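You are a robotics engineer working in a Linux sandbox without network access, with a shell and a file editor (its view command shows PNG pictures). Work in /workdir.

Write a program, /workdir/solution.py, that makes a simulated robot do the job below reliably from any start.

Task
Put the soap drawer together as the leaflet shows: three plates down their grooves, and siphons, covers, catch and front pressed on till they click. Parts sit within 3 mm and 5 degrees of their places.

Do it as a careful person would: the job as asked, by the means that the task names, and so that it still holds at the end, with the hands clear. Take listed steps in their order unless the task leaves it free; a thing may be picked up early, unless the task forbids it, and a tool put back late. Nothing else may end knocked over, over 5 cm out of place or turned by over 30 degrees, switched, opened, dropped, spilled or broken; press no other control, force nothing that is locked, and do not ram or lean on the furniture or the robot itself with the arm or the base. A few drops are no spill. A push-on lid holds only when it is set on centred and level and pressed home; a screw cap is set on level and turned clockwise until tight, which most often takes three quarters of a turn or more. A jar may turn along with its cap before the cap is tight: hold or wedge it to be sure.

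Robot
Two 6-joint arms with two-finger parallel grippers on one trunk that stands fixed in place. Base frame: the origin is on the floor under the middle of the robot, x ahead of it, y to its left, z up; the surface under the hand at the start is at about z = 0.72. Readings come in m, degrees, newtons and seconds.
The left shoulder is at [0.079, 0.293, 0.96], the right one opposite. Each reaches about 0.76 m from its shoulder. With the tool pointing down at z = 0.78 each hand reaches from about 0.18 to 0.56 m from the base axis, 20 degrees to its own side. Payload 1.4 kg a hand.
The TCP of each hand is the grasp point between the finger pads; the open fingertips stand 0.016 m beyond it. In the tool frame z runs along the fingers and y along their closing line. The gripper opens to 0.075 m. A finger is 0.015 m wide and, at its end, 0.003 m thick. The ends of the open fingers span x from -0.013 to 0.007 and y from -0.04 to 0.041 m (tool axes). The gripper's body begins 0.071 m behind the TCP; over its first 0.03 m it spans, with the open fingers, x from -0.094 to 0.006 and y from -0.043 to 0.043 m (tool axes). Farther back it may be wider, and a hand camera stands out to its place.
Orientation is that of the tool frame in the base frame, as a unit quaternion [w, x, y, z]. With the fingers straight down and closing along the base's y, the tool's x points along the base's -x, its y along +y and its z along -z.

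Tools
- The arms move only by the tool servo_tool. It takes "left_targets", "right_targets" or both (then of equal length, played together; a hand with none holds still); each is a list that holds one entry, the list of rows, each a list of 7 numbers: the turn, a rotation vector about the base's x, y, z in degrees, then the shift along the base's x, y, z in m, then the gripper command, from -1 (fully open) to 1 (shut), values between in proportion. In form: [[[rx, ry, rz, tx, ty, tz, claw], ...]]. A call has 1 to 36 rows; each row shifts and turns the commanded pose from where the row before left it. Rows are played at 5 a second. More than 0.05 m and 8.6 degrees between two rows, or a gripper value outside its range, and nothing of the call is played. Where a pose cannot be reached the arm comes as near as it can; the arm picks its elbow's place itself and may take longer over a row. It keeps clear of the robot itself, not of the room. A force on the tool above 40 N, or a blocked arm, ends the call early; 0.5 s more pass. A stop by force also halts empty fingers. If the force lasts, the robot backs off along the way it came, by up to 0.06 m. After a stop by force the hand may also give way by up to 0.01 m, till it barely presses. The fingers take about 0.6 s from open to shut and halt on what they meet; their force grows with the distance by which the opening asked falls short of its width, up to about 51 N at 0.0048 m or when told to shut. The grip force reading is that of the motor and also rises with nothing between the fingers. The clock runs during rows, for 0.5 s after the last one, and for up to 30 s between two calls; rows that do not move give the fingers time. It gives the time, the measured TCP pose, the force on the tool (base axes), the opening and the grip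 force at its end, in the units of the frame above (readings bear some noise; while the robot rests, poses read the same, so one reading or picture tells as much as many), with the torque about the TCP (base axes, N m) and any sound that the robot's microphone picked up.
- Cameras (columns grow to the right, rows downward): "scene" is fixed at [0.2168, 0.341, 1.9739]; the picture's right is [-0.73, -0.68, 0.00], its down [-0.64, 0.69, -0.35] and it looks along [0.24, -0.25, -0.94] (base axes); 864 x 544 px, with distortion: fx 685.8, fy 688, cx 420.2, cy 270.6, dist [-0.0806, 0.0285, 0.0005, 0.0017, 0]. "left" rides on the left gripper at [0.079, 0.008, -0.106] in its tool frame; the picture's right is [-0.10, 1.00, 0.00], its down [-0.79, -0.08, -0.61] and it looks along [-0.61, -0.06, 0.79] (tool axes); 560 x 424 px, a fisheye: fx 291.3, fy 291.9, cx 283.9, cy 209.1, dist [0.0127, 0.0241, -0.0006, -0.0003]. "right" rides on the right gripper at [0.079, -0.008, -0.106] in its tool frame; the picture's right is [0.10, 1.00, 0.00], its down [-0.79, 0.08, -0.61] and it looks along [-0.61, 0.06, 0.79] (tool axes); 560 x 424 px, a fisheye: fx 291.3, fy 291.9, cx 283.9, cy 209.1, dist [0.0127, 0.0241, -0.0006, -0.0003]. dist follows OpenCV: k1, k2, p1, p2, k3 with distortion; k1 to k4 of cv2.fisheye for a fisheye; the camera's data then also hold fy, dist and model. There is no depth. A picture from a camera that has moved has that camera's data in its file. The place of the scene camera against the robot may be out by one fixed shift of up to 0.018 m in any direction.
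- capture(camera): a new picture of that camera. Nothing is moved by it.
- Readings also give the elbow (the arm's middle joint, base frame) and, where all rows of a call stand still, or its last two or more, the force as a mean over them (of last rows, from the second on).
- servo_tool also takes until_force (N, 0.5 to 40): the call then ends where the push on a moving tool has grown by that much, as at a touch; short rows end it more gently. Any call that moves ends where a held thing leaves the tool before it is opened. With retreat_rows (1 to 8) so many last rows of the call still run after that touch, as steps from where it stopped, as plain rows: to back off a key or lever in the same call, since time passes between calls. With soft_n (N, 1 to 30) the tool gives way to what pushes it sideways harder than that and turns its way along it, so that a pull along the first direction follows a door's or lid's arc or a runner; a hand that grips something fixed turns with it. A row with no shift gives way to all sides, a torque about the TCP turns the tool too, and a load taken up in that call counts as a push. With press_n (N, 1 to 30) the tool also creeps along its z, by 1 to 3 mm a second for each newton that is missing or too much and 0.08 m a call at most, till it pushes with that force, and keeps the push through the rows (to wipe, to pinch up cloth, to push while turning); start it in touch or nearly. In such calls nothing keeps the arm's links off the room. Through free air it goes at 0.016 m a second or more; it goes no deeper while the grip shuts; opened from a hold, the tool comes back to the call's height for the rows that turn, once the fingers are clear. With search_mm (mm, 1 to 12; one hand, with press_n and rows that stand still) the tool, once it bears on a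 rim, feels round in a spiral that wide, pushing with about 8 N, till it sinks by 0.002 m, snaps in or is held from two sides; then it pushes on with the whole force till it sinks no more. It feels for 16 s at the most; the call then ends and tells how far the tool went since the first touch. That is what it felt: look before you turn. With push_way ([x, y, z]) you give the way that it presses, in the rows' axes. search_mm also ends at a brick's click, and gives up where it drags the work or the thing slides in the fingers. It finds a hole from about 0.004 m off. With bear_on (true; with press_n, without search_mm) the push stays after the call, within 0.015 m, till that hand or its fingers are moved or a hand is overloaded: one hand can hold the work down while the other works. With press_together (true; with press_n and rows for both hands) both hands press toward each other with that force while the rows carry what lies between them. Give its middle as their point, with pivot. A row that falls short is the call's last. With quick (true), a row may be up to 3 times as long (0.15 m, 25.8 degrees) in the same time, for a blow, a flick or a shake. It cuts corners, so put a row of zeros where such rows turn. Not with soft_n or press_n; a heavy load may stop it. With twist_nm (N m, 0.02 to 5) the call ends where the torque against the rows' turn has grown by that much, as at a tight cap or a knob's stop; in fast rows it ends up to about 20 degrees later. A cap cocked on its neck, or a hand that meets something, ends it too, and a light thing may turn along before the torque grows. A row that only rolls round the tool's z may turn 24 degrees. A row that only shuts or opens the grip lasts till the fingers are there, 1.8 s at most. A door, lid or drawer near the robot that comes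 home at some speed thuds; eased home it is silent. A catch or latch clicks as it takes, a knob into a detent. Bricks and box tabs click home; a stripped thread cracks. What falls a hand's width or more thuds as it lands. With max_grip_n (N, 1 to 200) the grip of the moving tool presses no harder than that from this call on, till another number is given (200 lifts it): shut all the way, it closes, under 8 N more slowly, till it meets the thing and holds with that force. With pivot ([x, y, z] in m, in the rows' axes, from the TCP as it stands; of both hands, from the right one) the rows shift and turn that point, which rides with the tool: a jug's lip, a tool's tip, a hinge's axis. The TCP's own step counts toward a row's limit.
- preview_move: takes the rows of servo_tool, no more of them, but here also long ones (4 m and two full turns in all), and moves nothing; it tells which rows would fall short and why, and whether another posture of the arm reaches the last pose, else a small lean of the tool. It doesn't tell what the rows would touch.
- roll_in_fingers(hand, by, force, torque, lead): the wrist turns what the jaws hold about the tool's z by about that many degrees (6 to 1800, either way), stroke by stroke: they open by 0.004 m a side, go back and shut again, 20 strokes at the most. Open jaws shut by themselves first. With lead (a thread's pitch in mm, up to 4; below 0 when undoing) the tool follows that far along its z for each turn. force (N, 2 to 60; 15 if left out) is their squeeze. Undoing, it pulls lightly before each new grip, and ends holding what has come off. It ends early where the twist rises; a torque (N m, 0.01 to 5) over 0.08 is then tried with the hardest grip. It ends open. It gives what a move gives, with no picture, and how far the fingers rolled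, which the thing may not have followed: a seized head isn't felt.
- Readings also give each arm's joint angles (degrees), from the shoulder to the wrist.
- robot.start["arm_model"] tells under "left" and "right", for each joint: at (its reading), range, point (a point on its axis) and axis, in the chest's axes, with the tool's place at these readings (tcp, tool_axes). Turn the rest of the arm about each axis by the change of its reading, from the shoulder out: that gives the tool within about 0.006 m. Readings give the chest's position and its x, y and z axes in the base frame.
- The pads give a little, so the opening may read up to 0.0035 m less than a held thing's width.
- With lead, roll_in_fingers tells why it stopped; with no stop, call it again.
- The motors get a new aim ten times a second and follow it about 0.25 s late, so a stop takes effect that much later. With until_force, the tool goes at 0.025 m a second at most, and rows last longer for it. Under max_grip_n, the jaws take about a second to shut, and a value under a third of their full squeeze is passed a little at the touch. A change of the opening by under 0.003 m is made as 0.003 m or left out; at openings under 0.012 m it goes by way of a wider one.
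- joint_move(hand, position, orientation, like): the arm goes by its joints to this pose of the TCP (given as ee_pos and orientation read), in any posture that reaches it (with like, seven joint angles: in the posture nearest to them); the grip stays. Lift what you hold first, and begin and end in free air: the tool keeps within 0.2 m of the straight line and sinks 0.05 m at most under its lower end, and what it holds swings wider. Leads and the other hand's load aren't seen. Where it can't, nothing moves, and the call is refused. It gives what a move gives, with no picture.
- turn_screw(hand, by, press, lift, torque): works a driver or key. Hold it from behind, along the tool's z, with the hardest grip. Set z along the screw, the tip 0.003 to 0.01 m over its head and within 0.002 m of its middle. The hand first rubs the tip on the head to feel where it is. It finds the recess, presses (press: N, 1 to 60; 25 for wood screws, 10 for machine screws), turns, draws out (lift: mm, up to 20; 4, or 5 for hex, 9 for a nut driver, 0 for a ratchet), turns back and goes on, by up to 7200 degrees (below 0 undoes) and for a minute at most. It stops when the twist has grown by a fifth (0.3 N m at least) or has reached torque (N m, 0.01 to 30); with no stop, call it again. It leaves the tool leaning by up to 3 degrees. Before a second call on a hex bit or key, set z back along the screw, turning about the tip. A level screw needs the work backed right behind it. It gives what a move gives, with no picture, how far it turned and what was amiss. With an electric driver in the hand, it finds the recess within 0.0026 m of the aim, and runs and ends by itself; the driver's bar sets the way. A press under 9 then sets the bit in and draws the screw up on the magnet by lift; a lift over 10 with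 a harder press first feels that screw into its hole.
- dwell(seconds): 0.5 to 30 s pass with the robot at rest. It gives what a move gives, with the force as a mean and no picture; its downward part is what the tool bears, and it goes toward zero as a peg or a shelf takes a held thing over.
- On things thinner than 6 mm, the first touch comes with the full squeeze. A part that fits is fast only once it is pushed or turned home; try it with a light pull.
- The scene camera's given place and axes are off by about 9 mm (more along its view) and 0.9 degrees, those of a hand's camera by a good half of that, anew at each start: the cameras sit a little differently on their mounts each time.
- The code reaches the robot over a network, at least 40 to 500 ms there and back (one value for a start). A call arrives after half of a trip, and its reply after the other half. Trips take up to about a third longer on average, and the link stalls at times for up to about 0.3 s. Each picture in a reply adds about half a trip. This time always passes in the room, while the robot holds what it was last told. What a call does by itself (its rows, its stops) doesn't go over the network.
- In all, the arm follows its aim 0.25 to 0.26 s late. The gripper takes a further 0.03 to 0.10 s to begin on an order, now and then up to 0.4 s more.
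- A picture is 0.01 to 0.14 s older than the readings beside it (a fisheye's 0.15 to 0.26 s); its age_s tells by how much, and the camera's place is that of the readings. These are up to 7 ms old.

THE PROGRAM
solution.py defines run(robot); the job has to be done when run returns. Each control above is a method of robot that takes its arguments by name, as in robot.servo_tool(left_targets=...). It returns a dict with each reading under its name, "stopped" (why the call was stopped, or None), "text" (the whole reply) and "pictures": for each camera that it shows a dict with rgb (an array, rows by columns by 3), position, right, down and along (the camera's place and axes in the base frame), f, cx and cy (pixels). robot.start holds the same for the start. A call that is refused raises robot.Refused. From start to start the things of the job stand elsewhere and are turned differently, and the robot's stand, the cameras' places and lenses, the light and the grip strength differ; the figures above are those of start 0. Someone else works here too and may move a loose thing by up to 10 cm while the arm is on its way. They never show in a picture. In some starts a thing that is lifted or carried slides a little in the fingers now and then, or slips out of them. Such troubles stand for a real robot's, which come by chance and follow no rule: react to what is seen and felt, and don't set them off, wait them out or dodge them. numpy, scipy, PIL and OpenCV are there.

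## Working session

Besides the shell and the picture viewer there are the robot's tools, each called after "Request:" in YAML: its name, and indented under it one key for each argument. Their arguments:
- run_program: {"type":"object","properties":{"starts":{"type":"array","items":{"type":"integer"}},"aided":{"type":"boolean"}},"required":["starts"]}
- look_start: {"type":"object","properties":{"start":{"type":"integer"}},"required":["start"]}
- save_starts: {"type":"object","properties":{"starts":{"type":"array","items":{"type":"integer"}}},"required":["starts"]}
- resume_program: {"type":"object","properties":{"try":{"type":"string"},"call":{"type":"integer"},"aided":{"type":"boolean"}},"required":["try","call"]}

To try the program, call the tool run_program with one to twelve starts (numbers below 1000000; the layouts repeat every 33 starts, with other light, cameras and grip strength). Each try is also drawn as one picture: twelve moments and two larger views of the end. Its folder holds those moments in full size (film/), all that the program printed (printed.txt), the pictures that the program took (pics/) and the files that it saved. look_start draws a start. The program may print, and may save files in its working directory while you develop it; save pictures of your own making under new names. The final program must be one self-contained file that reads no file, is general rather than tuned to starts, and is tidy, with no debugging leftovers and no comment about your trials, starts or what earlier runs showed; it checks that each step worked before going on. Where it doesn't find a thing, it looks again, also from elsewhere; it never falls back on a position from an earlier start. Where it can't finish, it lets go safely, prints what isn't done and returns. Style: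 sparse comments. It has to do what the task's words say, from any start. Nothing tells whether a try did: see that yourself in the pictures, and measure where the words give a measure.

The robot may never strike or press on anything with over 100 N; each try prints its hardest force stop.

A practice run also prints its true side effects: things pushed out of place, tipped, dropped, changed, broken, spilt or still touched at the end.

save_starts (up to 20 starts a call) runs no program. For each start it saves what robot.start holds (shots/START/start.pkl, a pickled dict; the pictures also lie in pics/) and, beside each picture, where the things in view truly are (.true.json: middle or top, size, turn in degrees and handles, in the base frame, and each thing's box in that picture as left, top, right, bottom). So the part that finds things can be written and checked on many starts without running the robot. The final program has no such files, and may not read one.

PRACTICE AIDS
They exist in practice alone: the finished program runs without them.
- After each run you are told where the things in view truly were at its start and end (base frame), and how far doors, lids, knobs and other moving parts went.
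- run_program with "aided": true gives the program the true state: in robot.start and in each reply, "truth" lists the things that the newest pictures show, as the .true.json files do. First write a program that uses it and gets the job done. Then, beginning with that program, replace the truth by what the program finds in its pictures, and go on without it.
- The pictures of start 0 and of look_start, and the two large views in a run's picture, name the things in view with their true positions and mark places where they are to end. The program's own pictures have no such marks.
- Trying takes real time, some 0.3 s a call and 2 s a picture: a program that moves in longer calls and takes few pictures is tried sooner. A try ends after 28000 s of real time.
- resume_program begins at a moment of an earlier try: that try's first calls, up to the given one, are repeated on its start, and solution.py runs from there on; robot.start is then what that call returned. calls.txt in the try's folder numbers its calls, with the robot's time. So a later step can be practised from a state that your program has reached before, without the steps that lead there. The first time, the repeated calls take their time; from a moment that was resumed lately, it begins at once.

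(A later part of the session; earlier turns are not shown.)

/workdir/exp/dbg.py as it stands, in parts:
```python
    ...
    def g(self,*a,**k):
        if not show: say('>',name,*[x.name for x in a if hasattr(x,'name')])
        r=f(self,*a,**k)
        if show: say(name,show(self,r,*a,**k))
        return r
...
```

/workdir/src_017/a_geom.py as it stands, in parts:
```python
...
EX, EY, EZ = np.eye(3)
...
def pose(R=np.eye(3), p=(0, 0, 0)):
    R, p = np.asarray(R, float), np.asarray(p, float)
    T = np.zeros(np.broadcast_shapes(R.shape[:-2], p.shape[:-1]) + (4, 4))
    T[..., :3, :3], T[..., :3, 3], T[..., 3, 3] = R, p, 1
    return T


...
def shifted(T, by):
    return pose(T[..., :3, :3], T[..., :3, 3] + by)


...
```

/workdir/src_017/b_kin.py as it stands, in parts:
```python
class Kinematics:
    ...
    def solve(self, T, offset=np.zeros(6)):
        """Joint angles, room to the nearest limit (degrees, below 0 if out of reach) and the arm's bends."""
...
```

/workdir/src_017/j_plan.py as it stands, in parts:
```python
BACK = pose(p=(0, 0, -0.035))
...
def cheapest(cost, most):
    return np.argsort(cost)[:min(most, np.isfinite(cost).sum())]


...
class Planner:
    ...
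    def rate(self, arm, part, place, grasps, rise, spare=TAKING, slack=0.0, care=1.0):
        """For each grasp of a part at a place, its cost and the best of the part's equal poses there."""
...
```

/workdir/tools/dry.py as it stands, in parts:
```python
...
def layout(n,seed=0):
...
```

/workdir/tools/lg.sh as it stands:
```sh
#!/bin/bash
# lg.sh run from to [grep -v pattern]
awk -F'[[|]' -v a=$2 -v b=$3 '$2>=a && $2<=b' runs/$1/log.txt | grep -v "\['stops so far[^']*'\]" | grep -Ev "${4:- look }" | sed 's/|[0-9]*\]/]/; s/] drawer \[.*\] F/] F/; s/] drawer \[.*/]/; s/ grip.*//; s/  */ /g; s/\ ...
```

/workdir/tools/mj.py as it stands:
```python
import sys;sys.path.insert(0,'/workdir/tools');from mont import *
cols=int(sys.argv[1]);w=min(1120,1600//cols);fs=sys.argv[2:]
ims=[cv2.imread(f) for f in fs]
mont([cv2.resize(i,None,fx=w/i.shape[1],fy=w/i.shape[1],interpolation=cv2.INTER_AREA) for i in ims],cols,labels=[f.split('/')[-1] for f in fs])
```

```bash
cd /workdir && cat src/a_geom.py src/b_kin.py src/c_shape.py src/e_view.py src/f_fit.py
```

```text
import itertools
from collections import namedtuple

import cv2
import numpy as np
from scipy.linalg import block_diag
from scipy.optimize import least_squares
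from scipy.spatial import ConvexHull
from scipy.spatial.transform import Rotation

EX, EY, EZ = np.eye(3)


def unit(v):
    v = np.asarray(v, float)
    return v / np.maximum(np.linalg.norm(v, axis=-1, keepdims=True), 1e-12)


def rot(axis, degrees):
    return Rotation.from_rotvec(np.multiply.outer(np.radians(degrees), unit(axis))).as_matrix()


def exp_rot(v):
    return Rotation.from_rotvec(v).as_matrix()


def log_rot(R):
    return Rotation.from_matrix(R).as_rotvec()


def facing(z):
    """Axes whose third points this way."""
    z = unit(z)
    x = unit(np.cross(np.eye(3)[np.abs(z).argmin()], z))
    return np.stack([x, np.cross(z, x), z], 1)


def pose(R=np.eye(3), p=(0, 0, 0)):
    R, p = np.asarray(R, float), np.asarray(p, float)
    T = np.zeros(np.broadcast_shapes(R.shape[:-2], p.shape[:-1]) + (4, 4))
    T[..., :3, :3], T[..., :3, 3], T[..., 3, 3] = R, p, 1
    return T


def inv(T):
    Rt = np.swapaxes(T[..., :3, :3], -1, -2)
    return pose(Rt, -(Rt @ T[..., :3, 3:])[..., 0])


def apply(T, points):
    """Points (n, 3) or (3,) through one pose or a stack of poses."""
    points = np.asarray(points, float)
    if points.ndim == 1:
        return T[..., :3, :3] @ points + T[..., :3, 3]
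    return points @ np.swapaxes(T[..., :3, :3], -1, -2) + T[..., None, :3, 3]


def shifted(T, by):
    return pose(T[..., :3, :3], T[..., :3, 3] + by)


def gap(A, B):
    """Distance (m) and angle (degrees) between poses."""
    trace = np.einsum('...ij,...ij->...', A[..., :3, :3], B[..., :3, :3])
    return np.linalg.norm(A[..., :3, 3] - B[..., :3, 3], axis=-1), np.degrees(np.arccos(np.clip((trace - 1) / 2, -1, 1)))


def heading(T):
    return np.degrees(np.arctan2(T[1, 0], T[0, 0]))


def blend(A, B, s):
    turn = log_rot(B[:3, :3] @ A[:3, :3].T)
    return pose(exp_rot(np.multiply.outer(s, turn)) @ A[:3, :3], A[:3, 3] + np.multiply.outer(s, B[:3, 3] - A[:3, 3]))


def wrap(degrees):
    return (degrees + 180) % 360 - 180


def nudged(T, twist):
    return pose(exp_rot(twist[:3]) @ T[:3, :3], T[:3, 3] + twist[3:])


def twist_between(A, B):
    return np.r_[log_rot(B[:3, :3] @ A[:3, :3].T), B[:3, 3] - A[:3, 3]]


def doubt(degrees, millimetres):
    """The covariance of a twist, from its spreads."""
    return np.diag(np.r_[np.radians(degrees) * np.ones(3), np.ones(3) * millimetres / 1000] ** 2)


class Frame:
    """A pose with its covariance, both against the frame that it rides on, if any."""

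    def __init__(self, local=None, parent=None):
        self.local, self.parent, self.cov = local, parent, doubt(0.1, 0.1)

    @property
    def T(self):
        return self.local if self.parent is None else self.parent.T @ self.local

    @T.setter
    def T(self, T):
        self.local = T if self.parent is None else inv(self.parent.T) @ T

    def attach(self, parent):
        T, self.parent = self.T, parent
        self.T = T

    def loosen(self, degrees, millimetres, centre=None):
        """Adds doubt, for turns about a point of the parent frame."""
        lever = np.eye(6)
        if centre is not None:
            lever[3:, :3] = np.cross(np.eye(3), self.local[:3, 3] - centre).T
        self.cov = self.cov + lever @ doubt(degrees, millimetres) @ lever.T

    def chain(self):
        return [self] + (self.parent.chain() if self.parent else [])
class Kinematics:
    """Closed-form kinematics of one arm: a turning base, three parallel hinges and a two-axis wrist."""

    def __init__(self, model, chest):
        keep = [0, 1, 3, 4, 5, 6]
        self.at = np.array(model['at'])[keep]
        self.range = np.array(model['range'])[keep] + [3, -3]
        self.point = np.array(model['point'])[keep] + chest
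        self.axis = unit(np.array(model['axis'])[keep])
        self.tool = pose(Rotation.from_matrix(np.array(model['tool_axes']).T).as_matrix(), np.array(model['tcp']) + chest)
        P, A = self.point, self.axis
        wrist = P[4] + A[4] * ((P[5] - P[4]) @ A[4])
        self.wrist = apply(inv(self.tool), wrist)
        self.shoulder = np.linalg.norm((P[1] - P[0])[:2]), P[1][2]
        self.links = [np.linalg.norm(b - a) for a, b in ((P[1], P[2]), (P[2], P[3]), (P[3], wrist))]
        self.zero = self._angles(self.tool)[0]
        self.sign = np.sign(wrap(self._angles(self.forward(self.at + 1))[0] - self.zero))

    def forward(self, q):
        T = np.eye(4)
        for point, axis, turn in zip(self.point, self.axis, np.moveaxis(q - self.at, -1, 0)):
            R = rot(axis, turn)
            T = T @ pose(R, point - R @ point)
        return T @ self.tool

    def _angles(self, T):
        upper, fore, short = self.links
        x, z = T[..., :3, 0], T[..., :3, 2]
        wrist = apply(T, self.wrist)
        out = unit((wrist - self.point[0]) * [1, 1, 0])
        side = np.cross(EZ, out)
        dot = lambda a, b: (a * b).sum(-1)
        link = unit(z - side * dot(z, side)[..., None])
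        hinge = wrist - short * link
        r, h = dot(hinge - self.point[0], out) - self.shoulder[0], hinge[..., 2] - self.shoulder[1]
        d = np.hypot(r, h)
        lift = np.arctan2(h, r) + np.arccos(np.clip((upper ** 2 + d ** 2 - fore ** 2) / (2 * upper * d), -1, 1))
        bend = np.arccos(np.clip((d ** 2 - upper ** 2 - fore ** 2) / (2 * upper * fore), -1, 1))
        pitch = np.arctan2(dot(link, out), -link[..., 2])
        pin = np.cross(side, link)
        angles = np.stack([np.arctan2(out[..., 1], out[..., 0]), lift, bend, pitch - lift + bend,
                           np.arcsin(np.clip(dot(z, side), -1, 1)), np.arctan2(dot(np.cross(pin, x), z), dot(pin, x))], -1)
        elbow = (self.point[0] * [1, 1, 0] + out * (self.shoulder[0] + upper * np.cos(lift))[..., None]
                 + EZ * (self.shoulder[1] + upper * np.sin(lift))[..., None])
        return np.degrees(angles), upper + fore - d, np.stack([elbow, hinge, wrist], -2)

    def solve(self, T, offset=np.zeros(6)):
        """Joint angles, room to the nearest limit (degrees, below 0 if out of reach) and the arm's bends."""
        angles, slack, bends = self._angles(T)
        middle = self.range.mean(1)
        q = middle + wrap(self.at + self.sign * (angles - self.zero) - middle)
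        room = np.minimum(q - offset - self.range[:, 0], self.range[:, 1] - q + offset).min(-1)
        bend = angles[..., 2] - max(0, self.sign[2] * offset[2])
        return q, np.minimum(room, np.where(slack > 0, bend, 1000 * slack) - 8), bends
def box(x0, x1, y0, y1, z0, z1):
    return np.array(list(itertools.product((x0, x1), (y0, y1), (z0, z1))), float)


def rounded(x0, x1, y0, y1, z0, z1, radius):
    core = box(x0 + radius, x1 - radius, y0 + radius, y1 - radius, z0 + radius, z1 - radius)
    bulges = np.full((3, 3), 0.27) + 0.73 * np.eye(3), np.full((3, 3), 0.73) - 0.46 * np.eye(3)
    return np.vstack([core + radius * np.sign(core - core.mean(0)) * b for b in np.vstack(bulges)])


def cylinder(radius, z0, z1, x=0, y=0, sides=24):
    a = np.arange(sides) * 2 * np.pi / sides
    return np.array([(x + radius * np.cos(t), y + radius * np.sin(t), z) for z in (z0, z1) for t in a])


def prism(outline, y0, y1):
    return np.array([(x, y, z) for y in (y0, y1) for x, z in outline], float)


class Shape:
    """A union of convex pieces, given by their corners in millimetres, with points along its edges."""

    def __init__(self, pieces, step=2.0, holes=()):
        self.pieces = [np.asarray(p, float) / 1000 for p in pieces]
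        self.corners, self.step = np.vstack(self.pieces), step / 1000
        self.low, self.high = self.corners.min(0), self.corners.max(0)
        self.middle, self.radius = (self.low + self.high) / 2, np.linalg.norm(self.high - self.low) / 2
        planes, rows, count = [], [], 0
        for piece in self.pieces:
            hull = ConvexHull(piece)
            planes.append(np.unique(hull.equations.round(7), axis=0))
            for f, (simplex, others) in enumerate(zip(hull.simplices, hull.neighbors)):
                for k, g in enumerate(others):
                    m, n = hull.equations[f, :3], hull.equations[g, :3]
                    if f < g and m @ n < 0.9999:
                        i, j = np.delete(simplex, k)
                        if np.cross(m, n) @ (piece[j] - piece[i]) < 0:
                            i, j = j, i
                        parts = max(1, round(np.linalg.norm(piece[j] - piece[i]) * 1000 / step))
                        rows += [(count + i, count + j, (s + 0.5) / parts, *m, *n) for s in range(parts)]
            count += len(piece)
        self.planes = np.vstack(planes).astype(np.float32)
        self.first = np.cumsum([0] + [len(p) for p in planes[:-1]])
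        rows = np.array(rows)
        a, b, m, n = self.corners[rows[:, 0].astype(int)], self.corners[rows[:, 1].astype(int)], rows[:, 3:6], rows[:, 6:9]
        points, along = a + rows[:, 2:3] * (b - a), unit(b - a)
        probes = (m + 0.3 * np.cross(m, along), n - 0.3 * np.cross(n, along), unit(m + n))
        free = np.all([self.distance(points + 1e-4 * p) > 0 for p in probes], axis=0)
        self.points, self.along, self.faces = points[free], along[free], np.stack([m, n], 1)[free]
        self.solid = len(self.points)
        out = cylinder(1, 0, 0, sides=36)[:36]
        self.holes = [(radius * out + [x, 0, z]) / 1000 for x, z, radius in holes]
        for hole in self.holes:
            self.points = np.vstack([self.points, hole])
            self.along = np.vstack([self.along, np.cross(EZ, -out)])
            self.faces = np.vstack([self.faces, np.stack([0 * out + EZ, -out], 1)])

    def distance(self, points):
        heights = self.planes[:, :3] @ points.T.astype(np.float32) + self.planes[:, 3:]
        return np.min([h.max(0) for h in np.split(heights, self.first[1:])], axis=0)

    def hit(self, origin, rays):
        """The multiple of each ray at which it first enters the shape."""
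        out = np.full(len(rays), np.inf)
        way = self.middle - origin
        ahead = rays @ way
        near = np.maximum(ahead, 0) ** 2 > (way @ way - self.radius ** 2) * (rays * rays).sum(1)
        if near.any():
            rate = self.planes[:, :3] @ rays[near].T.astype(np.float32) + np.float32(1e-12)
            t = -(self.planes[:, :3] @ origin.astype(np.float32) + self.planes[:, 3])[:, None] / rate
            enter = np.array([e.max(0) for e in np.split(np.where(rate < 0, t, 0), self.first[1:])])
            leave = np.array([e.min(0) for e in np.split(np.where(rate > 0, t, 1e9), self.first[1:])])
            out[near] = np.where(enter < leave, enter, np.inf).min(0)
        return out
def white_balance(picture):
    """Gains that take out a camera's colour cast, judged by the green of the board."""
    small = cv2.resize(np.asarray(picture['rgb'], np.float32), None, fx=0.25, fy=0.25, interpolation=cv2.INTER_AREA)
    h, s, v = np.moveaxis(cv2.cvtColor(small, cv2.COLOR_RGB2HSV), -1, 0)
    green = small[(h > 75) & (h < 150) & (s > 0.2) & (s < 0.5) & (v > 20) & (v < 140)]
    if len(green) < 150:
        return np.ones(3)
    return np.clip(np.array([0.7, 1, 0.765]) / np.median(green / green[:, 1:2], axis=0), 0.75, 1.35)


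class View(Frame):
    """One picture, its lens and the camera's pose."""

    def __init__(self, picture, gain=1):
        self.rgb = np.float32(gain) * np.asarray(picture['rgb'], np.float32)
        self.size = np.array(self.rgb.shape[1::-1])
        self.focal = np.array([picture['f'], picture.get('fy', picture['f'])])
        self.centre = np.array([picture['cx'], picture['cy']])
        self.dist = np.array(picture.get('dist', np.zeros(5)), float)
        self.fisheye = picture.get('model') == 'fisheye'
        axes = np.stack([picture['right'], picture['down'], picture['along']], 1)
        super().__init__(pose(Rotation.from_matrix(axes).as_matrix(), picture['position']))
        self.robot = []

    def lens(self, p):
        k = self.dist
        if self.fisheye:
            r = np.maximum(np.hypot(p[..., 0], p[..., 1]), 1e-9)
            t = np.minimum(np.arctan2(r, p[..., 2]), 1.7)
            s = t * t
            xy = p[..., :2] * (t * (1 + s * (k[0] + s * (k[1] + s * (k[2] + s * k[3])))) / r)[..., None]
        else:
            x, y = np.moveaxis(p[..., :2] / np.maximum(p[..., 2:], 1e-3), -1, 0)
            s = x * x + y * y
            g = 1 + s * (k[0] + s * (k[1] + s * k[4]))
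            xy = np.stack([x * g + 2 * k[2] * x * y + k[3] * (s + 2 * x * x),
                           y * g + k[2] * (s + 2 * y * y) + 2 * k[3] * x * y], -1)
        return xy * self.focal + self.centre

    def project(self, points):
        T = self.T
        return self.lens((points - T[:3, 3]) @ T[:3, :3])

    def rays(self, pixels):
        xy = ((np.asarray(pixels, float) - self.centre) / self.focal).reshape(-1, 1, 2)
        xy = (cv2.fisheye if self.fisheye else cv2).undistortPoints(xy, np.eye(3), self.dist).reshape(-1, 2)
        return unit(np.c_[xy, np.ones(len(xy))]) @ self.T[:3, :3].T

    def on_level(self, pixels, z):
        rays = self.rays(pixels)
        return self.T[:3, 3] + rays * ((z - self.T[2, 3]) / np.minimum(rays[:, 2:], -1e-3))

    def inside(self, pixels, border=3):
        return ((pixels >= border) & (pixels <= self.size - 1 - border)).all(-1)


def sample(image, pixels):
    grid = pixels.reshape(len(pixels), -1, 2).astype(np.float32)
    values = cv2.remap(image, grid, None, cv2.INTER_LINEAR, borderMode=cv2.BORDER_REPLICATE)
    return values.reshape(pixels.shape[:-1] + image.shape[2:])
# Hue, its half range, lowest and highest saturation, lowest and highest brightness.
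COLOURS = {
    'red': (1, 11, 0.5, 2, 20, 999), 'orange': (22, 9, 0.64, 2, 20, 999), 'yellow': (55, 17, 0.42, 2, 30, 999),
    'teal': (168, 15, 0.33, 2, 15, 999), 'blue': (218, 16, 0.4, 2, 15, 999), 'pink': (316, 44, 0.09, 0.6, 45, 999),
    'green': (133, 22, 0.16, 0.6, 12, 190), 'white': (0, 200, -1, 0.17, 55, 999), 'grey': (0, 200, -1, 0.2, 15, 145),
    'wood': (34, 16, 0.22, 0.8, 20, 999)}


def likeness(rgb, colour, glare=1):
    """How well colours (0 to 255) match a named one, from 0 to 1. With glare, paler and brighter ones pass too."""
    hue, spread, s0, s1, v0, v1 = COLOURS[colour]
    s0, v1 = s0 / glare, v1 * glare ** 0.6
    hsv = cv2.cvtColor(np.ascontiguousarray(rgb, np.float32).reshape(-1, 1, 3), cv2.COLOR_RGB2HSV).reshape(rgb.shape)
    h, s, v = np.moveaxis(hsv, -1, 0)
    margins = (spread - np.abs(wrap(h - hue))) / 8, (s - s0) / 0.12, (s1 - s) / 0.12, (v - v0) / 16, (v1 - v) / 30
    return np.clip(np.min(margins, axis=0) + 0.5, 0, 1)


class Body(Frame):
    def __init__(self, name, shape, colour, local=None, parent=None):
        super().__init__(local, parent)
        self.name, self.shape, self.colour = name, shape, colour
        self.astray = False

    def frozen(self):
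        return Body(self.name, self.shape, self.colour, self.T)

    def hit(self, origin, rays):
        T = self.T
        return self.shape.hit((origin - T[:3, 3]) @ T[:3, :3], rays @ T[:3, :3])

    def distance(self, points):
        """Distance of points from the body; from afar, that from its bounding box."""
        local = apply(inv(self.T), points)
        d = np.linalg.norm(np.maximum(np.maximum(self.shape.low - local, local - self.shape.high), 0), axis=1)
        near = d < 0.02
        if near.any():
            exact = self.shape.distance(local[near])
            d[near] = np.where(d[near] > 0, np.maximum(d[near], exact), exact)
        return d

    @property
    def middle(self):
        return apply(self.T, self.shape.middle)


class Edges:
    """The edge points of a body that a view should show, and where the picture has them."""

    def __init__(self, view, body, others=(), most=600):
        self.view, self.body = view, body
        shape, R, eye = body.shape, body.T[:3, :3], view.T[:3, 3]
        points = apply(body.T, shape.points)
        facing = np.einsum('nkj,nj->nk', shape.faces @ R.T, unit(eye - points))
        contour = facing.prod(1) < 0
        sharp = (shape.faces[:, 0] * shape.faces[:, 1]).sum(1) < 0.8
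        index = np.flatnonzero((contour | (sharp & (facing.min(1) > 0.15))) & view.inside(view.project(points)))
        stride = len(index) // (2 * most) + 1
        index = index[::stride]
        rays = points[index] + 2e-4 * shape.faces[index].sum(1) @ R.T - eye
        for other in [body] + [o for o in others if o is not body]:
            clear = other.hit(eye, rays) > 1 - (0 if other is body else 0.002 / np.linalg.norm(rays, axis=1))
            index, rays = index[clear], rays[clear]
        self.index, points = index, points[index]
        self.weight = np.zeros(len(index))
        if not len(index):
            return
        self.found = pixels = view.project(points)
        tangent = (view.project(points + 1e-4 * shape.along[index] @ R.T) - pixels) * shape.step / 1e-4
        self.length = np.linalg.norm(tangent, axis=1) * stride
        self.normal = unit(tangent)[:, ::-1] * [-1, 1] * np.where(facing[index, :1] > facing[index, 1:], 1, -1)
        beyond = np.isinf(body.hit(eye, view.rays(pixels + 1.5 * self.normal)))
        self.outline = contour[index] & (beyond | (index >= shape.solid))
        height = np.where(facing[index] > 0, shape.faces[index] @ R[2], 0)
        upper = (height[:, 0] - height[:, 1]) * np.sign(facing[index, 0] - facing[index, 1])
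        self.lit = np.where(np.abs(upper) > 0.7, np.sign(upper), 0) * (shape is not BOARD)
        # White shows against a pale table by its bright top faces, any other colour by its outline.
        self.plain = self.lit != 0 if body.colour == 'white' else self.outline

    def search(self, reach):
        """Looks along each normal, which points away from the face seen best, for the likeliest edge."""
        if not len(self.index):
            return self
        pixels = self.view.project(apply(self.body.T, self.body.shape.points[self.index]))
        offsets = np.arange(-reach - 2, reach + 2.1, 0.5)
        grid = pixels[:, None] + offsets[:, None] * self.normal[:, None]
        side = (self.normal[:, ::-1] * [-1, 1])[:, None]
        rgb = sum(sample(self.view.rgb, grid + s * side) for s in (-1, 0, 1)) / 3
        like = likeness(rgb, self.body.colour)
        loose = np.maximum(like, 0.6 * likeness(rgb, self.body.colour, glare=2))
        inner, outer = np.maximum(loose[:, :-8], loose[:, 2:-6]), like[:, 8:]
        if self.body.colour == 'grey':
            blue = rgb[..., 2] / (rgb[..., 1] + 5)
            outer = outer * np.clip(1 - (blue[:, :-8] - blue[:, 8:]) / 0.1, 0, 1)
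        step = rgb[:, 2:-4] - rgb[:, 4:-2]
        size = np.linalg.norm(step, axis=2)
        before, here, after = size[:, :-2], size[:, 1:-1], size[:, 2:]
        strength = here ** 2 / (here ** 2 + (6 + 0.12 * rgb[:, 4:-4].max(2)) ** 2)
        shading = np.where(step[:, 1:-1].sum(2) * self.lit[:, None] < 0, 0.1, np.where(self.lit, 0.8, 0.4)[:, None])
        merit = strength * np.where(self.outline[:, None], inner * (1 - 0.8 * outer), shading * np.minimum(inner, outer))
        if self.body.colour == 'white':
            merit[self.plain] = (strength * shading * np.where(self.lit[:, None] > 0, inner, outer))[self.plain]
        merit *= (here >= before) & (here > after)
        best = np.arange(len(pixels)), (merit * np.exp(-0.7 * (offsets[4:-4] / reach) ** 2)).argmax(1)
        fraction = (after[best] - before[best]) / np.maximum(2 * (2 * here[best] - before[best] - after[best]), 1e-6)
        self.found = pixels + self.normal * (offsets[4:-4][best[1]] + 0.5 * np.clip(fraction, -1, 1))[:, None]
        self.weight, self.reach = merit[best], reach
        return self

    def residuals(self, frees=()):
        """Misses in pixels, and how they change with the twist of each free frame."""
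        points = apply(self.body.T, self.body.shape.points[self.index])
        miss = ((self.view.project(points + 1e-5 * np.eye(4, 3)[:, None]) - self.found) * self.normal).sum(-1)
        slope, J = (miss[:3] - miss[3]).T / 1e-5, np.zeros((len(points), 6 * len(frees)))
        for k, frame in enumerate(frees):
            sign = (frame in self.body.chain()) - (frame in self.view.chain())
            if sign:
                axes = sign * (frame.parent.T[:3, :3] if frame.parent else np.eye(3))
                J[:, 6 * k:6 * k + 6] = np.c_[np.cross(points - frame.T[:3, 3], slope) @ axes, slope @ axes]
        return miss[3], J


Match = namedtuple('Match', 'share due')


def fit(frees, views, bodies, reaches, others=(), guesses=None):
    """Moves the free frames, each within its covariance, till the bodies' edges lie on those in the pictures."""
    starts = [f.local for f in frees]
    for frame, local in (guesses or {}).items():
        frame.local = local
    prior = block_diag(*[f.cov for f in frees])
    stiffness = np.linalg.inv(prior)
    for reach in reaches:
        groups = [Edges(v, b, [*bodies, *others, *v.robot]) for v in views for b in bodies]
        groups = [e for e in groups if len(e.index)]
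        for e in groups:
            J = e.residuals(frees)[1]
            e.search(min(reach, 3 + int(3 * np.sqrt((J @ prior * J).sum(1).max()))))
        for _ in range(3):
            H, g = stiffness.copy(), stiffness @ np.concatenate([twist_between(s, f.local) for s, f in zip(starts, frees)])
            for e in groups:
                miss, J = e.residuals(frees)
                w = e.weight * np.where(e.plain | (e.reach < 6), 1, 0.1) / (1 + (2 * miss / e.reach) ** 2) ** 2
                w *= np.minimum(e.length / 8, 1) / (0.3 + 0.08 * reach) ** 2
                H += J.T @ (J * w[:, None])
                g += J.T @ (w * miss)
            for f, step in zip(frees, np.linalg.solve(H, -g).reshape(-1, 6)):
                f.local = nudged(f.local, step)
    cov = np.linalg.inv(H)
    for k, f in enumerate(frees):
        f.cov = cov[6 * k:6 * k + 6, 6 * k:6 * k + 6]
    return groups


def match(groups):
    """How many edge points should show plainly, and the share of them that do."""
    met = [((np.abs(e.residuals()[0]) < 1.2) & (e.weight > 0.1))[e.outline | (e.lit != 0)] for e in groups]
    met = np.concatenate(met + [[False]])
    return Match(met.mean(), len(met))


def best_turn(view, bodies):
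    """The pose of a view, turned by up to some degrees, in which the bodies' outlines best enclose their colours."""
    grid = itertools.product(np.arange(-11, 11.1), np.arange(-11, 11.1), np.arange(-8, 8.1, 2))
    turns = exp_rot(np.radians(list(grid)))
    score = -1e-3 * np.linalg.norm(turns - np.eye(3), axis=(1, 2))
    for body in bodies:
        e = Edges(view, body, bodies + view.robot, 150)
        if len(e.index) and e.outline.any():
            pixels, normal = view.project(apply(body.T, body.shape.points[e.index[e.outline]])), e.normal[e.outline]
            like = cv2.GaussianBlur(likeness(view.rgb, body.colour), (0, 0), 2)
            for side in (-1, 1):
                rays = view.rays(pixels + 3 * side * normal) @ view.T[:3, :3]
                score -= side * sample(like, view.lens(rays @ turns)).sum(1)
    return view.T @ pose(turns[score.argmax()])
```

```bash
cd /workdir && W=250 tools/lg.sh 017_start16 660 700 'zzz' ; echo; W=250 tools/lg.sh 017_start23 196 218 'zzz'; echo;  W=250 tools/lg.sh 017_start28 680 705 'contest|look'
```

```text
[661] look right moved [-1.7 0.9 -0.8] [0. -0.1 0.3] boar:0.74/112 draw:0.71/76 comb:0.61/61 divi:0.61/41 gate:0.70/98 siph:0.58/19 cove:0.38/162 cove:0.82/130 catc:0.91/57 fron:0.91/65 0.3s
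[664] contest drawer 0.67 [0.1 1.1 -0.6 4.2 1.1 0.1]
[664] look right moved [2.9 -0.5 0.5] [0. 0.1 -0.1] boar:0.66/98 draw:0.46/28 comb:0.00/17 divi:0.11/18 gate:0.51/87 cove:0.15/101 cove:0.14/84 catc:0.25/40 fron:0.55/42 ['yellow cover', 'pink cover'] 0.8s
[667] contest drawer 0.11 [-0.2 0.4 -4.9 5.8 6.1 0.]
[667] look right moved [1.2 0.9 -0.1] [0.1 0.1 0.] boar:0.67/97 draw:0.40/58 divi:0.19/16 gate:0.88/34 cove:0.21/96 cove:0.64/72 catc:0.79/33 fron:0.85/39 ['yellow cover'] 0.6s
[670] contest drawer 0.07 [0.3 0.4 0.2 -0.9 -0.2 0.1]
[670] look right moved [1.2 0.3 -0.5] [0. 0.1 0.3] boar:0.69/80 draw:0.00/33 gate:0.52/23 cove:0.12/95 cove:0.40/40 catc:0.68/31 fron:0.42/38 ['yellow cover'] 0.6s
[670] TROUBLE the drawer is not where it should be
[670] > recover
[671] > find
[671] > rest left
[671] > rest right
[673] contest drawer 0.79 [-0.3 -0.2 -1.7 -5.3 -0.7 0.2]
[673] locate drawer [318.8 -4.7 720.] [-0.2 0.2 89.7]
[673] > move_drawer
[673] removal right w58 at[-11. -37. 43.] z[0.0, 0.61, -0.8] xz-0.61 room55 | right w58 at[-11. -37. 43.] z[0.61, 0.01, -0.79] xz-0.61 room26[533.2 102.6 728.] [0. 0. 0.8]
[673] > pick drawer
[673] set_opening right 74.0 -> 75.0
[676] look right moved [-2.9 -1.4 0.8] [-0.1 -0.1 -0.1] boar:0.67/119 draw:0.75/170 comb:0.41/63 divi:0.37/41 gate:0.72/102 siph:0.55/20 cove:0.47/170 cove:0.88/143 catc:0.91/58 fron:0.95/60 0.3s
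[679] contest drawer 0.31 [-0. 0.4 -0.5 1.9 -0.2 0.1]
[679] look right moved [1.4 -0.2 -0.1] [-0. -0.1 -0.1] boar:0.75/93 draw:0.07/43 gate:0.81/26 cove:0.11/94 cove:0.30/60 catc:0.74/34 fron:0.54/41 ['yellow cover'] 0.7s
[679] TROUBLE the drawer is not where it should be
[679] > recover
[680] > find
[680] > rest left
[680] > rest right
[682] contest drawer 0.78 [-0.1 0. -0.7 -0.9 2. 0.]
[682] locate drawer [316.8 -4.1 720.] [-0.2 0.2 89.3]
[682] > move_drawer
[682] removal right w58 at[-11. -37. 43.] z[0.01, 0.61, -0.8] xz-0.61 room55 | right w58 at[-11. -37. 43.] z[0.61, 0.01, -0.79] xz-0.61 room26[533.2 102.6 728.] [0. 0. 0.8]
[682] > pick drawer
[682] set_opening right 74.0 -> 75.0
[685] look right moved [-0.8 -0.1 0.4] [-0.1 0.2 0.1] boar:0.70/123 draw:0.78/169 comb:0.55/64 divi:0.49/37 gate:0.74/101 siph:0.80/20 cove:0.50/171 cove:0.80/144 catc:0.93/58 fron:0.93/58 0.3s
[688] contest right 0.69 [-0. 0. 0. -0. 0. -0.]
[688] look right moved [-1.3 1.2 -0.5] [0. 0.1 0.3] boar:0.68/117 draw:0.69/157 comb:0.50/64 divi:0.44/43 gate:0.63/100 siph:0.42/19 cove:0.44/163 cove:0.92/130 catc:0.89/57 fron:0.95/61 2.1s
[691] contest drawer 0.66 [-0. 0.8 2.3 2. 0. 0.1]
[691] look right moved [2.1 -1.7 0.6] [0.1 -0.1 -0.2] boar:0.72/99 draw:0.73/26 comb:0.46/24 divi:0.19/21 gate:0.74/72 cove:0.56/100 cove:0.46/84 catc:0.95/40 fron:0.59/46 0.8s
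[694] contest drawer 0.37 [0. -0. -0.6 -0.1 0. -0.]
[694] look right moved [0.3 0.2 -0.8] [0.1 0.1 0.1] boar:0.70/79 draw:0.37/27 gate:0.94/17 cove:0.60/86 cove:0.85/26 catc:0.61/33 fron:0.77/43 0.6s
[697] contest drawer 0.39 [0. 0. -0.3 0. -0. 0.]
[697] look right moved [0. 0.5 -0.5] [-0. 0. 0.1] boar:0.72/81 draw:0.33/27 gate:0.95/19 cove:0.56/95 cove:0.66/35 catc:0.70/30 fron:0.83/42 0.6s
[700] contest drawer 0.60 [0.2 0.4 0.7 1.2 -0.1 0.]
[700] look right moved [0.1 0.2 0.1] [-0.1 0.1 -0.1] boar:0.73/92 draw:0.47/57 gate:0.97/30 cove:0.55/97 cove:0.69/70 catc:0.75/36 fron:0.85/39 0.6s

[197] contest back siphon 0.89 [-1.3 0.2 0. 1.7 0.2 0.4]
[197] look left moved [-11.8 -6.3 -5.7] [-0.5 0.9 -0.6] boar:0.64/67 draw:0.88/153 siph:0.89/127 cove:0.42/205 cove:0.68/280 catc:0.98/155 0.6s
[200] look left moved [-4.5 -2.4 -2.] [-0.1 0.2 -0.] boar:0.60/57 draw:0.92/149 siph:0.97/125 cove:0.71/207 cove:0.62/303 catc:0.95/144 0.2s
[203] look left moved [-0.8 -1. 0.1] [-0.1 0.2 -0.3] boar:0.62/64 draw:0.91/159 siph:0.97/124 cove:0.72/209 cove:0.64/303 catc:0.88/144 0.2s
[206] look left moved [-2.5 0.9 0.1] [-0.1 -0.1 0.1] boar:0.77/43 draw:0.98/57 siph:0.84/127 cove:0.70/152 cove:0.65/281 catc:0.96/54 0.2s
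[207] servo_tool ["left hand out of reach, approached as far as the arm can: row 1 (row 1: the arm can't take that pose from this posture; short by 0.004 m and 0.0 degrees)"]
[209] look left moved [-0. 0. 0.] [-0. 0. 0.] boar:0.79/43 draw:0.98/57 siph:0.82/127 cove:0.70/152 cove:0.64/281 catc:0.98/54 0.2s
[210] servo_tool ["left hand out of reach, approached as far as the arm can: row 2 (row 2: the arm can't take that pose from this posture; short by 0.004 m and 0.0 degrees)"]
[212] look left moved [-1.8 -1.6 -2.9] [-0. 0.4 -0.1] boar:0.86/44 draw:0.98/51 siph:0.81/131 cove:0.73/150 cove:0.63/278 catc:0.98/43 0.2s
[213] servo_tool ["left hand out of reach, approached as far as the arm can: row 2 (row 2: the arm can't take that pose from this posture; short by 0.003 m and 0.0 degrees)"]
[215] look left moved [-2.9 -1.3 -0.9] [-0.1 -0. -0.1] boar:0.72/43 draw:0.98/53 siph:0.77/131 cove:0.75/150 cove:0.67/281 catc:0.97/40 0.2s
[216] set_opening left 0.0 -> 15.8

[680] set_opening right 74.0 -> 74.4
[690] set_opening right 0.0 -> 57.7
[693] > put_down drawer
[701] servo_tool ["right hand out of reach, approached as far as the arm can: row 1 (row 1: the arm can't take that pose from this posture; short by 0.0 m and 3.0 degrees)"]
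[701] set_opening right 65.7 -> 65.9
[704] > rest left
[704] > rest right
```

```bash
cd /workdir/tools && python3 mj.py 2 ../runs/017_start16/ov/0661_right.jpg ../runs/017_start16/ov/0664_right.jpg ../runs/017_start16/ov/0670_right.jpg ../runs/017_start16/ov/0700_right.jpg; cd ..;  W=250 tools/lg.sh 017_start28 690 705 'contest'
```

```text
[690] set_opening right 0.0 -> 57.7
[693] look right moved [-0.2 0.4 0.3] [-0.2 0.1 0.1] boar:0.92/51 divi:0.50/30 gate:0.97/35 cove:0.25/83 cove:0.94/63 fron:0.85/27 0.3s
[693] > put_down drawer
[696] look right moved [-0.7 0.4 -0.6] [-0.1 0.1 0.2] divi:0.50/30 gate:0.80/35 cove:0.70/83 cove:0.95/63 fron:0.75/28 0.3s
[701] servo_tool ["right hand out of reach, approached as far as the arm can: row 1 (row 1: the arm can't take that pose from this posture; short by 0.0 m and 3.0 degrees)"]
[701] set_opening right 65.7 -> 65.9
[704] look right moved [0.7 -0.6 -0.2] [0.4 0.2 -0.4] boar:0.67/78 draw:0.37/216 comb:0.38/48 divi:0.40/43 gate:0.64/117 siph:0.11/19 cove:0.86/169 cove:0.98/144 catc:0.95/44 fron:0.94/50 2.8s
[704] > rest left
[704] > rest right
```

View /workdir/tmp/a.png

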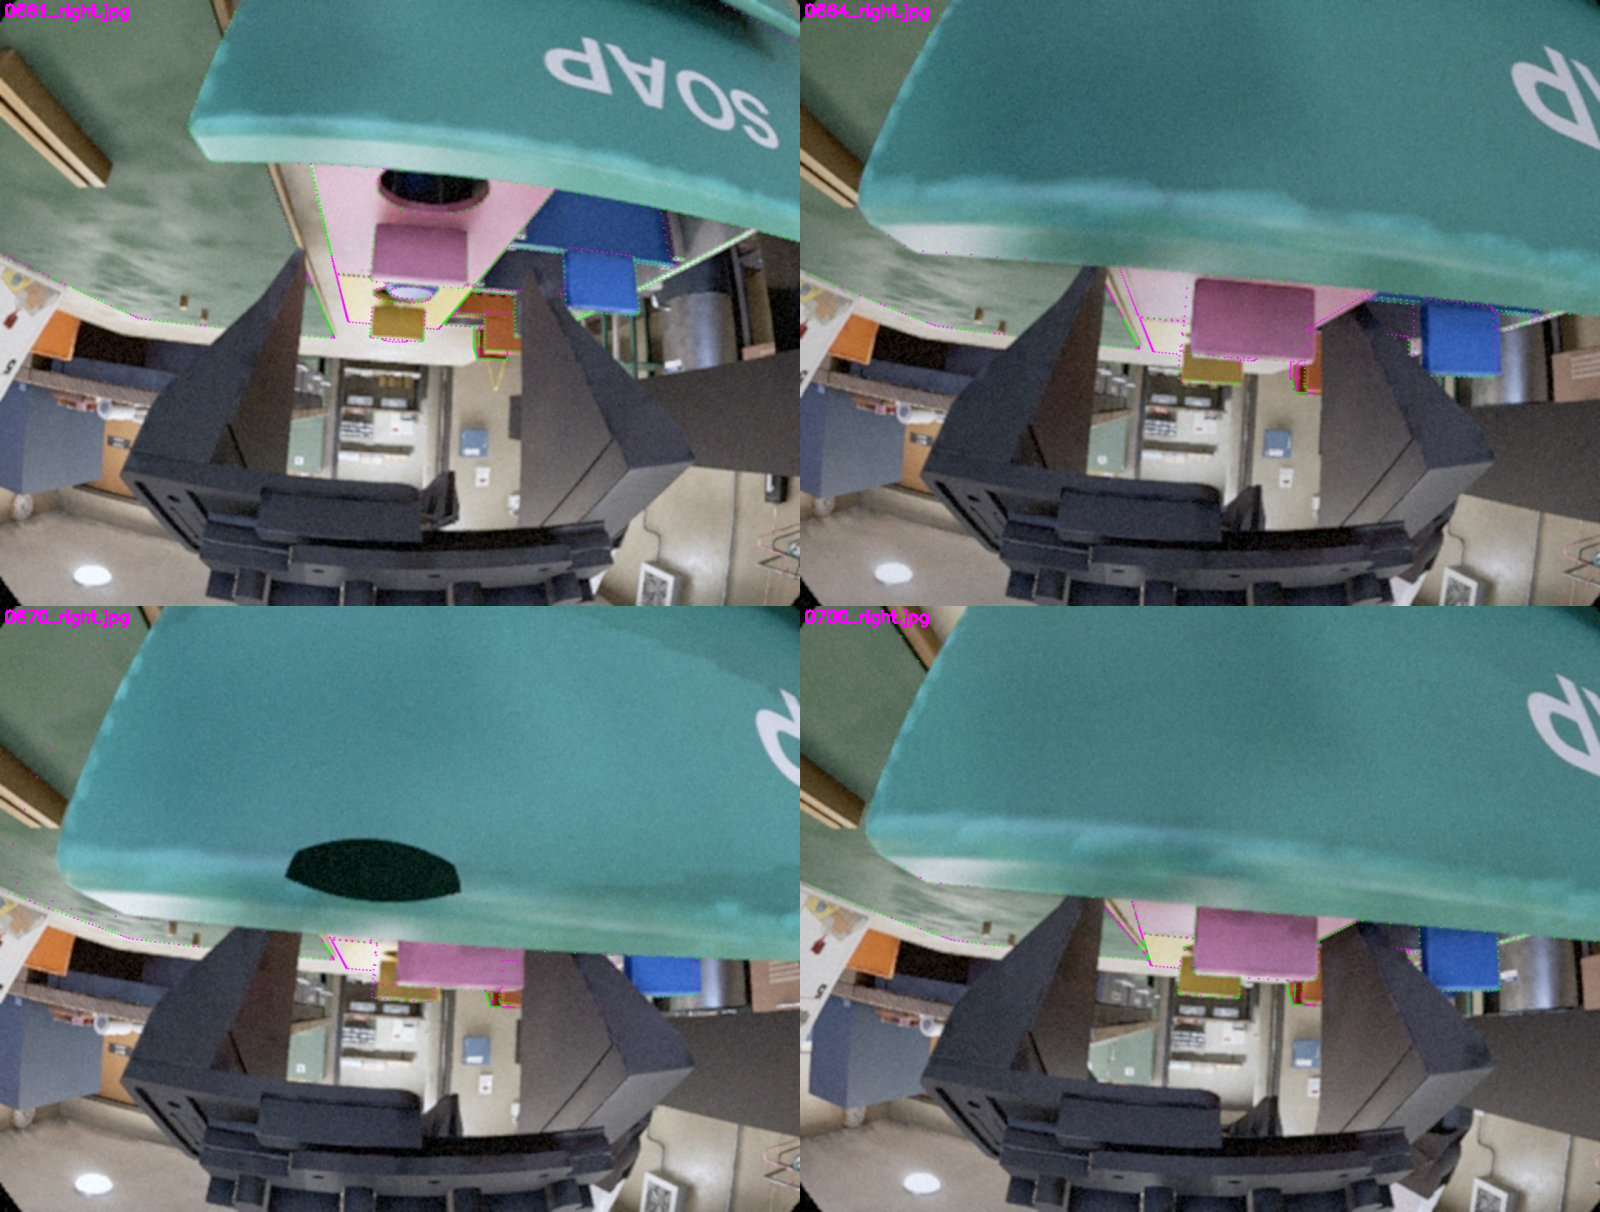

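```bash
cd /workdir && for d in runs/01[457]_*; do echo -n "${d:5} "; grep "\] removal" $d/log.txt | sed -E 's/.*removal (.).* at\[ *([-0-9.]+).*\| .*xz(-?[0-9.]+) room(-?[0-9]+)\[ *([0-9]+).*/\1 \2 \3 r\4 x\5;/' | tail -1| tr '\n' ' '; echo; done | paste - - - ; cd tools; OMP_NUM_THREADS=1 python3 - <<'EOF'
from dry import *
for n in (16,24):
    job,rb=layout(n);d=job.drawer;P=job.planner;g=d.kind.grasps
    for a in job.arms:
        c,tools,_=P.rate(a,d,d.T,g,0.04)
        for k in cheapest(c[0]+g.cost,7): print(n,a.name,(g.pose[k,:3,3]*1e3).round(),g.pose[k,0,2].round(2),c[0,k].round(2),g.cost[k],[int(a.solve(T)[1]) for T in (tools[0,k],shifted(tools[0,k],EZ*.04),tools[0,k]@BACK)])
EOF
```

```text
014_start0 r -16.9 -0.38 r22 x535; 	014_start10 r -10.5 -0.50 r26 x535; 	014_start13 r -9.9 -0.38 r67 x336; 
014_start14 r -16.9 -0.38 r26 x527; 	014_start24 r -16.9 -0.38 r28 x590; 	014_start4 r -16.9 -0.38 r65 x300; 
014_start5 r -16.9 -0.38 r23 x531; 	014_start6 r -16.9 -0.38 r28 x527; 	015_start11 r -10.5 -0.50 r22 x514; 
015_start12 r -10.5 -0.50 r36 x531; 	015_start15 r -16.9 -0.38 r31 x527; 	015_start19 r -16.9 -0.38 r27 x518; 
015_start22 r -10.5 -0.50 r30 x543; 	015_start37 r -9.9 -0.38 r37 x529; 	015_start43 r -10.5 -0.50 r28 x541; 
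015_start46 r -16.9 -0.38 r32 x584; 	015_start7 r -10.5 -0.50 r22 x534; 	015_start8 r -16.9 -0.38 r27 x536; 
017_start16 r -11. -0.61 r26 x533; 	017_start18 r -10.5 -0.50 r36 x537; 	017_start20 r -16.9 -0.38 r25 x538; 
017_start21 r -10.5 -0.50 r25 x537; 	017_start23 r -16.9 -0.38 r40 x522; 	017_start25 r -5.9 -0.61 r24 x539; 
017_start26 r -5.9 -0.61 r19 x534; 	017_start27 r -16.9 -0.38 r28 x524; 	017_start28 r -5.9 -0.61 r24 x531; 
017_start50 r -11. -0.61 r25 x538; 		
16 left [-17. -37.  44.] 0.38 0.45 0.0 [49, 45, 48]
16 left [-10. -37.  44.] 0.38 0.46 0.0 [46, 43, 47]
16 left [-10. -37.  43.] 0.5 0.52 0.0 [58, 56, 61]
16 left [-16. -37.  44.] 0.26 0.59 0.0 [34, 29, 33]
16 left [-18. -37.  46.] 0.38 0.44 0.2 [49, 44, 48]
16 left [-11. -37.  46.] 0.38 0.45 0.2 [46, 43, 47]
16 left [ -9. -37.  44.] 0.26 0.67 0.0 [30, 25, 31]
16 right [-11. -37.  43.] 0.61 0.97 0.0 [33, 30, 40]
16 right [-13. -37.  45.] 0.61 0.88 0.2 [33, 30, 40]
16 right [ -6. -37.  45.] 0.61 0.92 0.2 [30, 27, 38]
16 right [ -5. -37.  43.] 0.71 1.67 0.0 [43, 41, 50]
16 right [-12. -37.  43.] 0.71 1.75 0.0 [45, 43, 52]
16 right [ -7. -37.  45.] 0.71 1.58 0.2 [43, 42, 51]
16 right [-15. -37.  48.] 0.61 0.85 1.0 [34, 31, 41]
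24 left [ -5. -37.  42.] 0.79 3.3 0.0 [24, 22, 36]
24 left [ -7. -37.  44.] 0.79 3.17 0.2 [25, 24, 37]
24 left [-10. -37.  46.] 0.79 3.04 1.0 [26, 25, 38]
24 left [-16. -37.  47.] 0.71 3.75 1.0 [10, 5, 25]
24 left [-14. -37.  45.] 0.71 5.88 0.2 [8, 2, 24]
24 right [-10. -37.  43.] 0.5 0.6 0.0 [44, 41, 50]
24 right [-17. -37.  44.] 0.38 0.64 0.0 [31, 27, 35]
24 right [-10. -37.  44.] 0.38 0.75 0.0 [26, 22, 32]
24 right [ -5. -37.  46.] 0.5 0.57 0.2 [41, 38, 47]
24 right [-12. -37.  46.] 0.5 0.57 0.2 [45, 42, 50]
24 right [-11. -37.  43.] 0.61 0.77 0.0 [57, 55, 63]
24 right [-18. -37.  46.] 0.38 0.62 0.2 [31, 27, 36]
```

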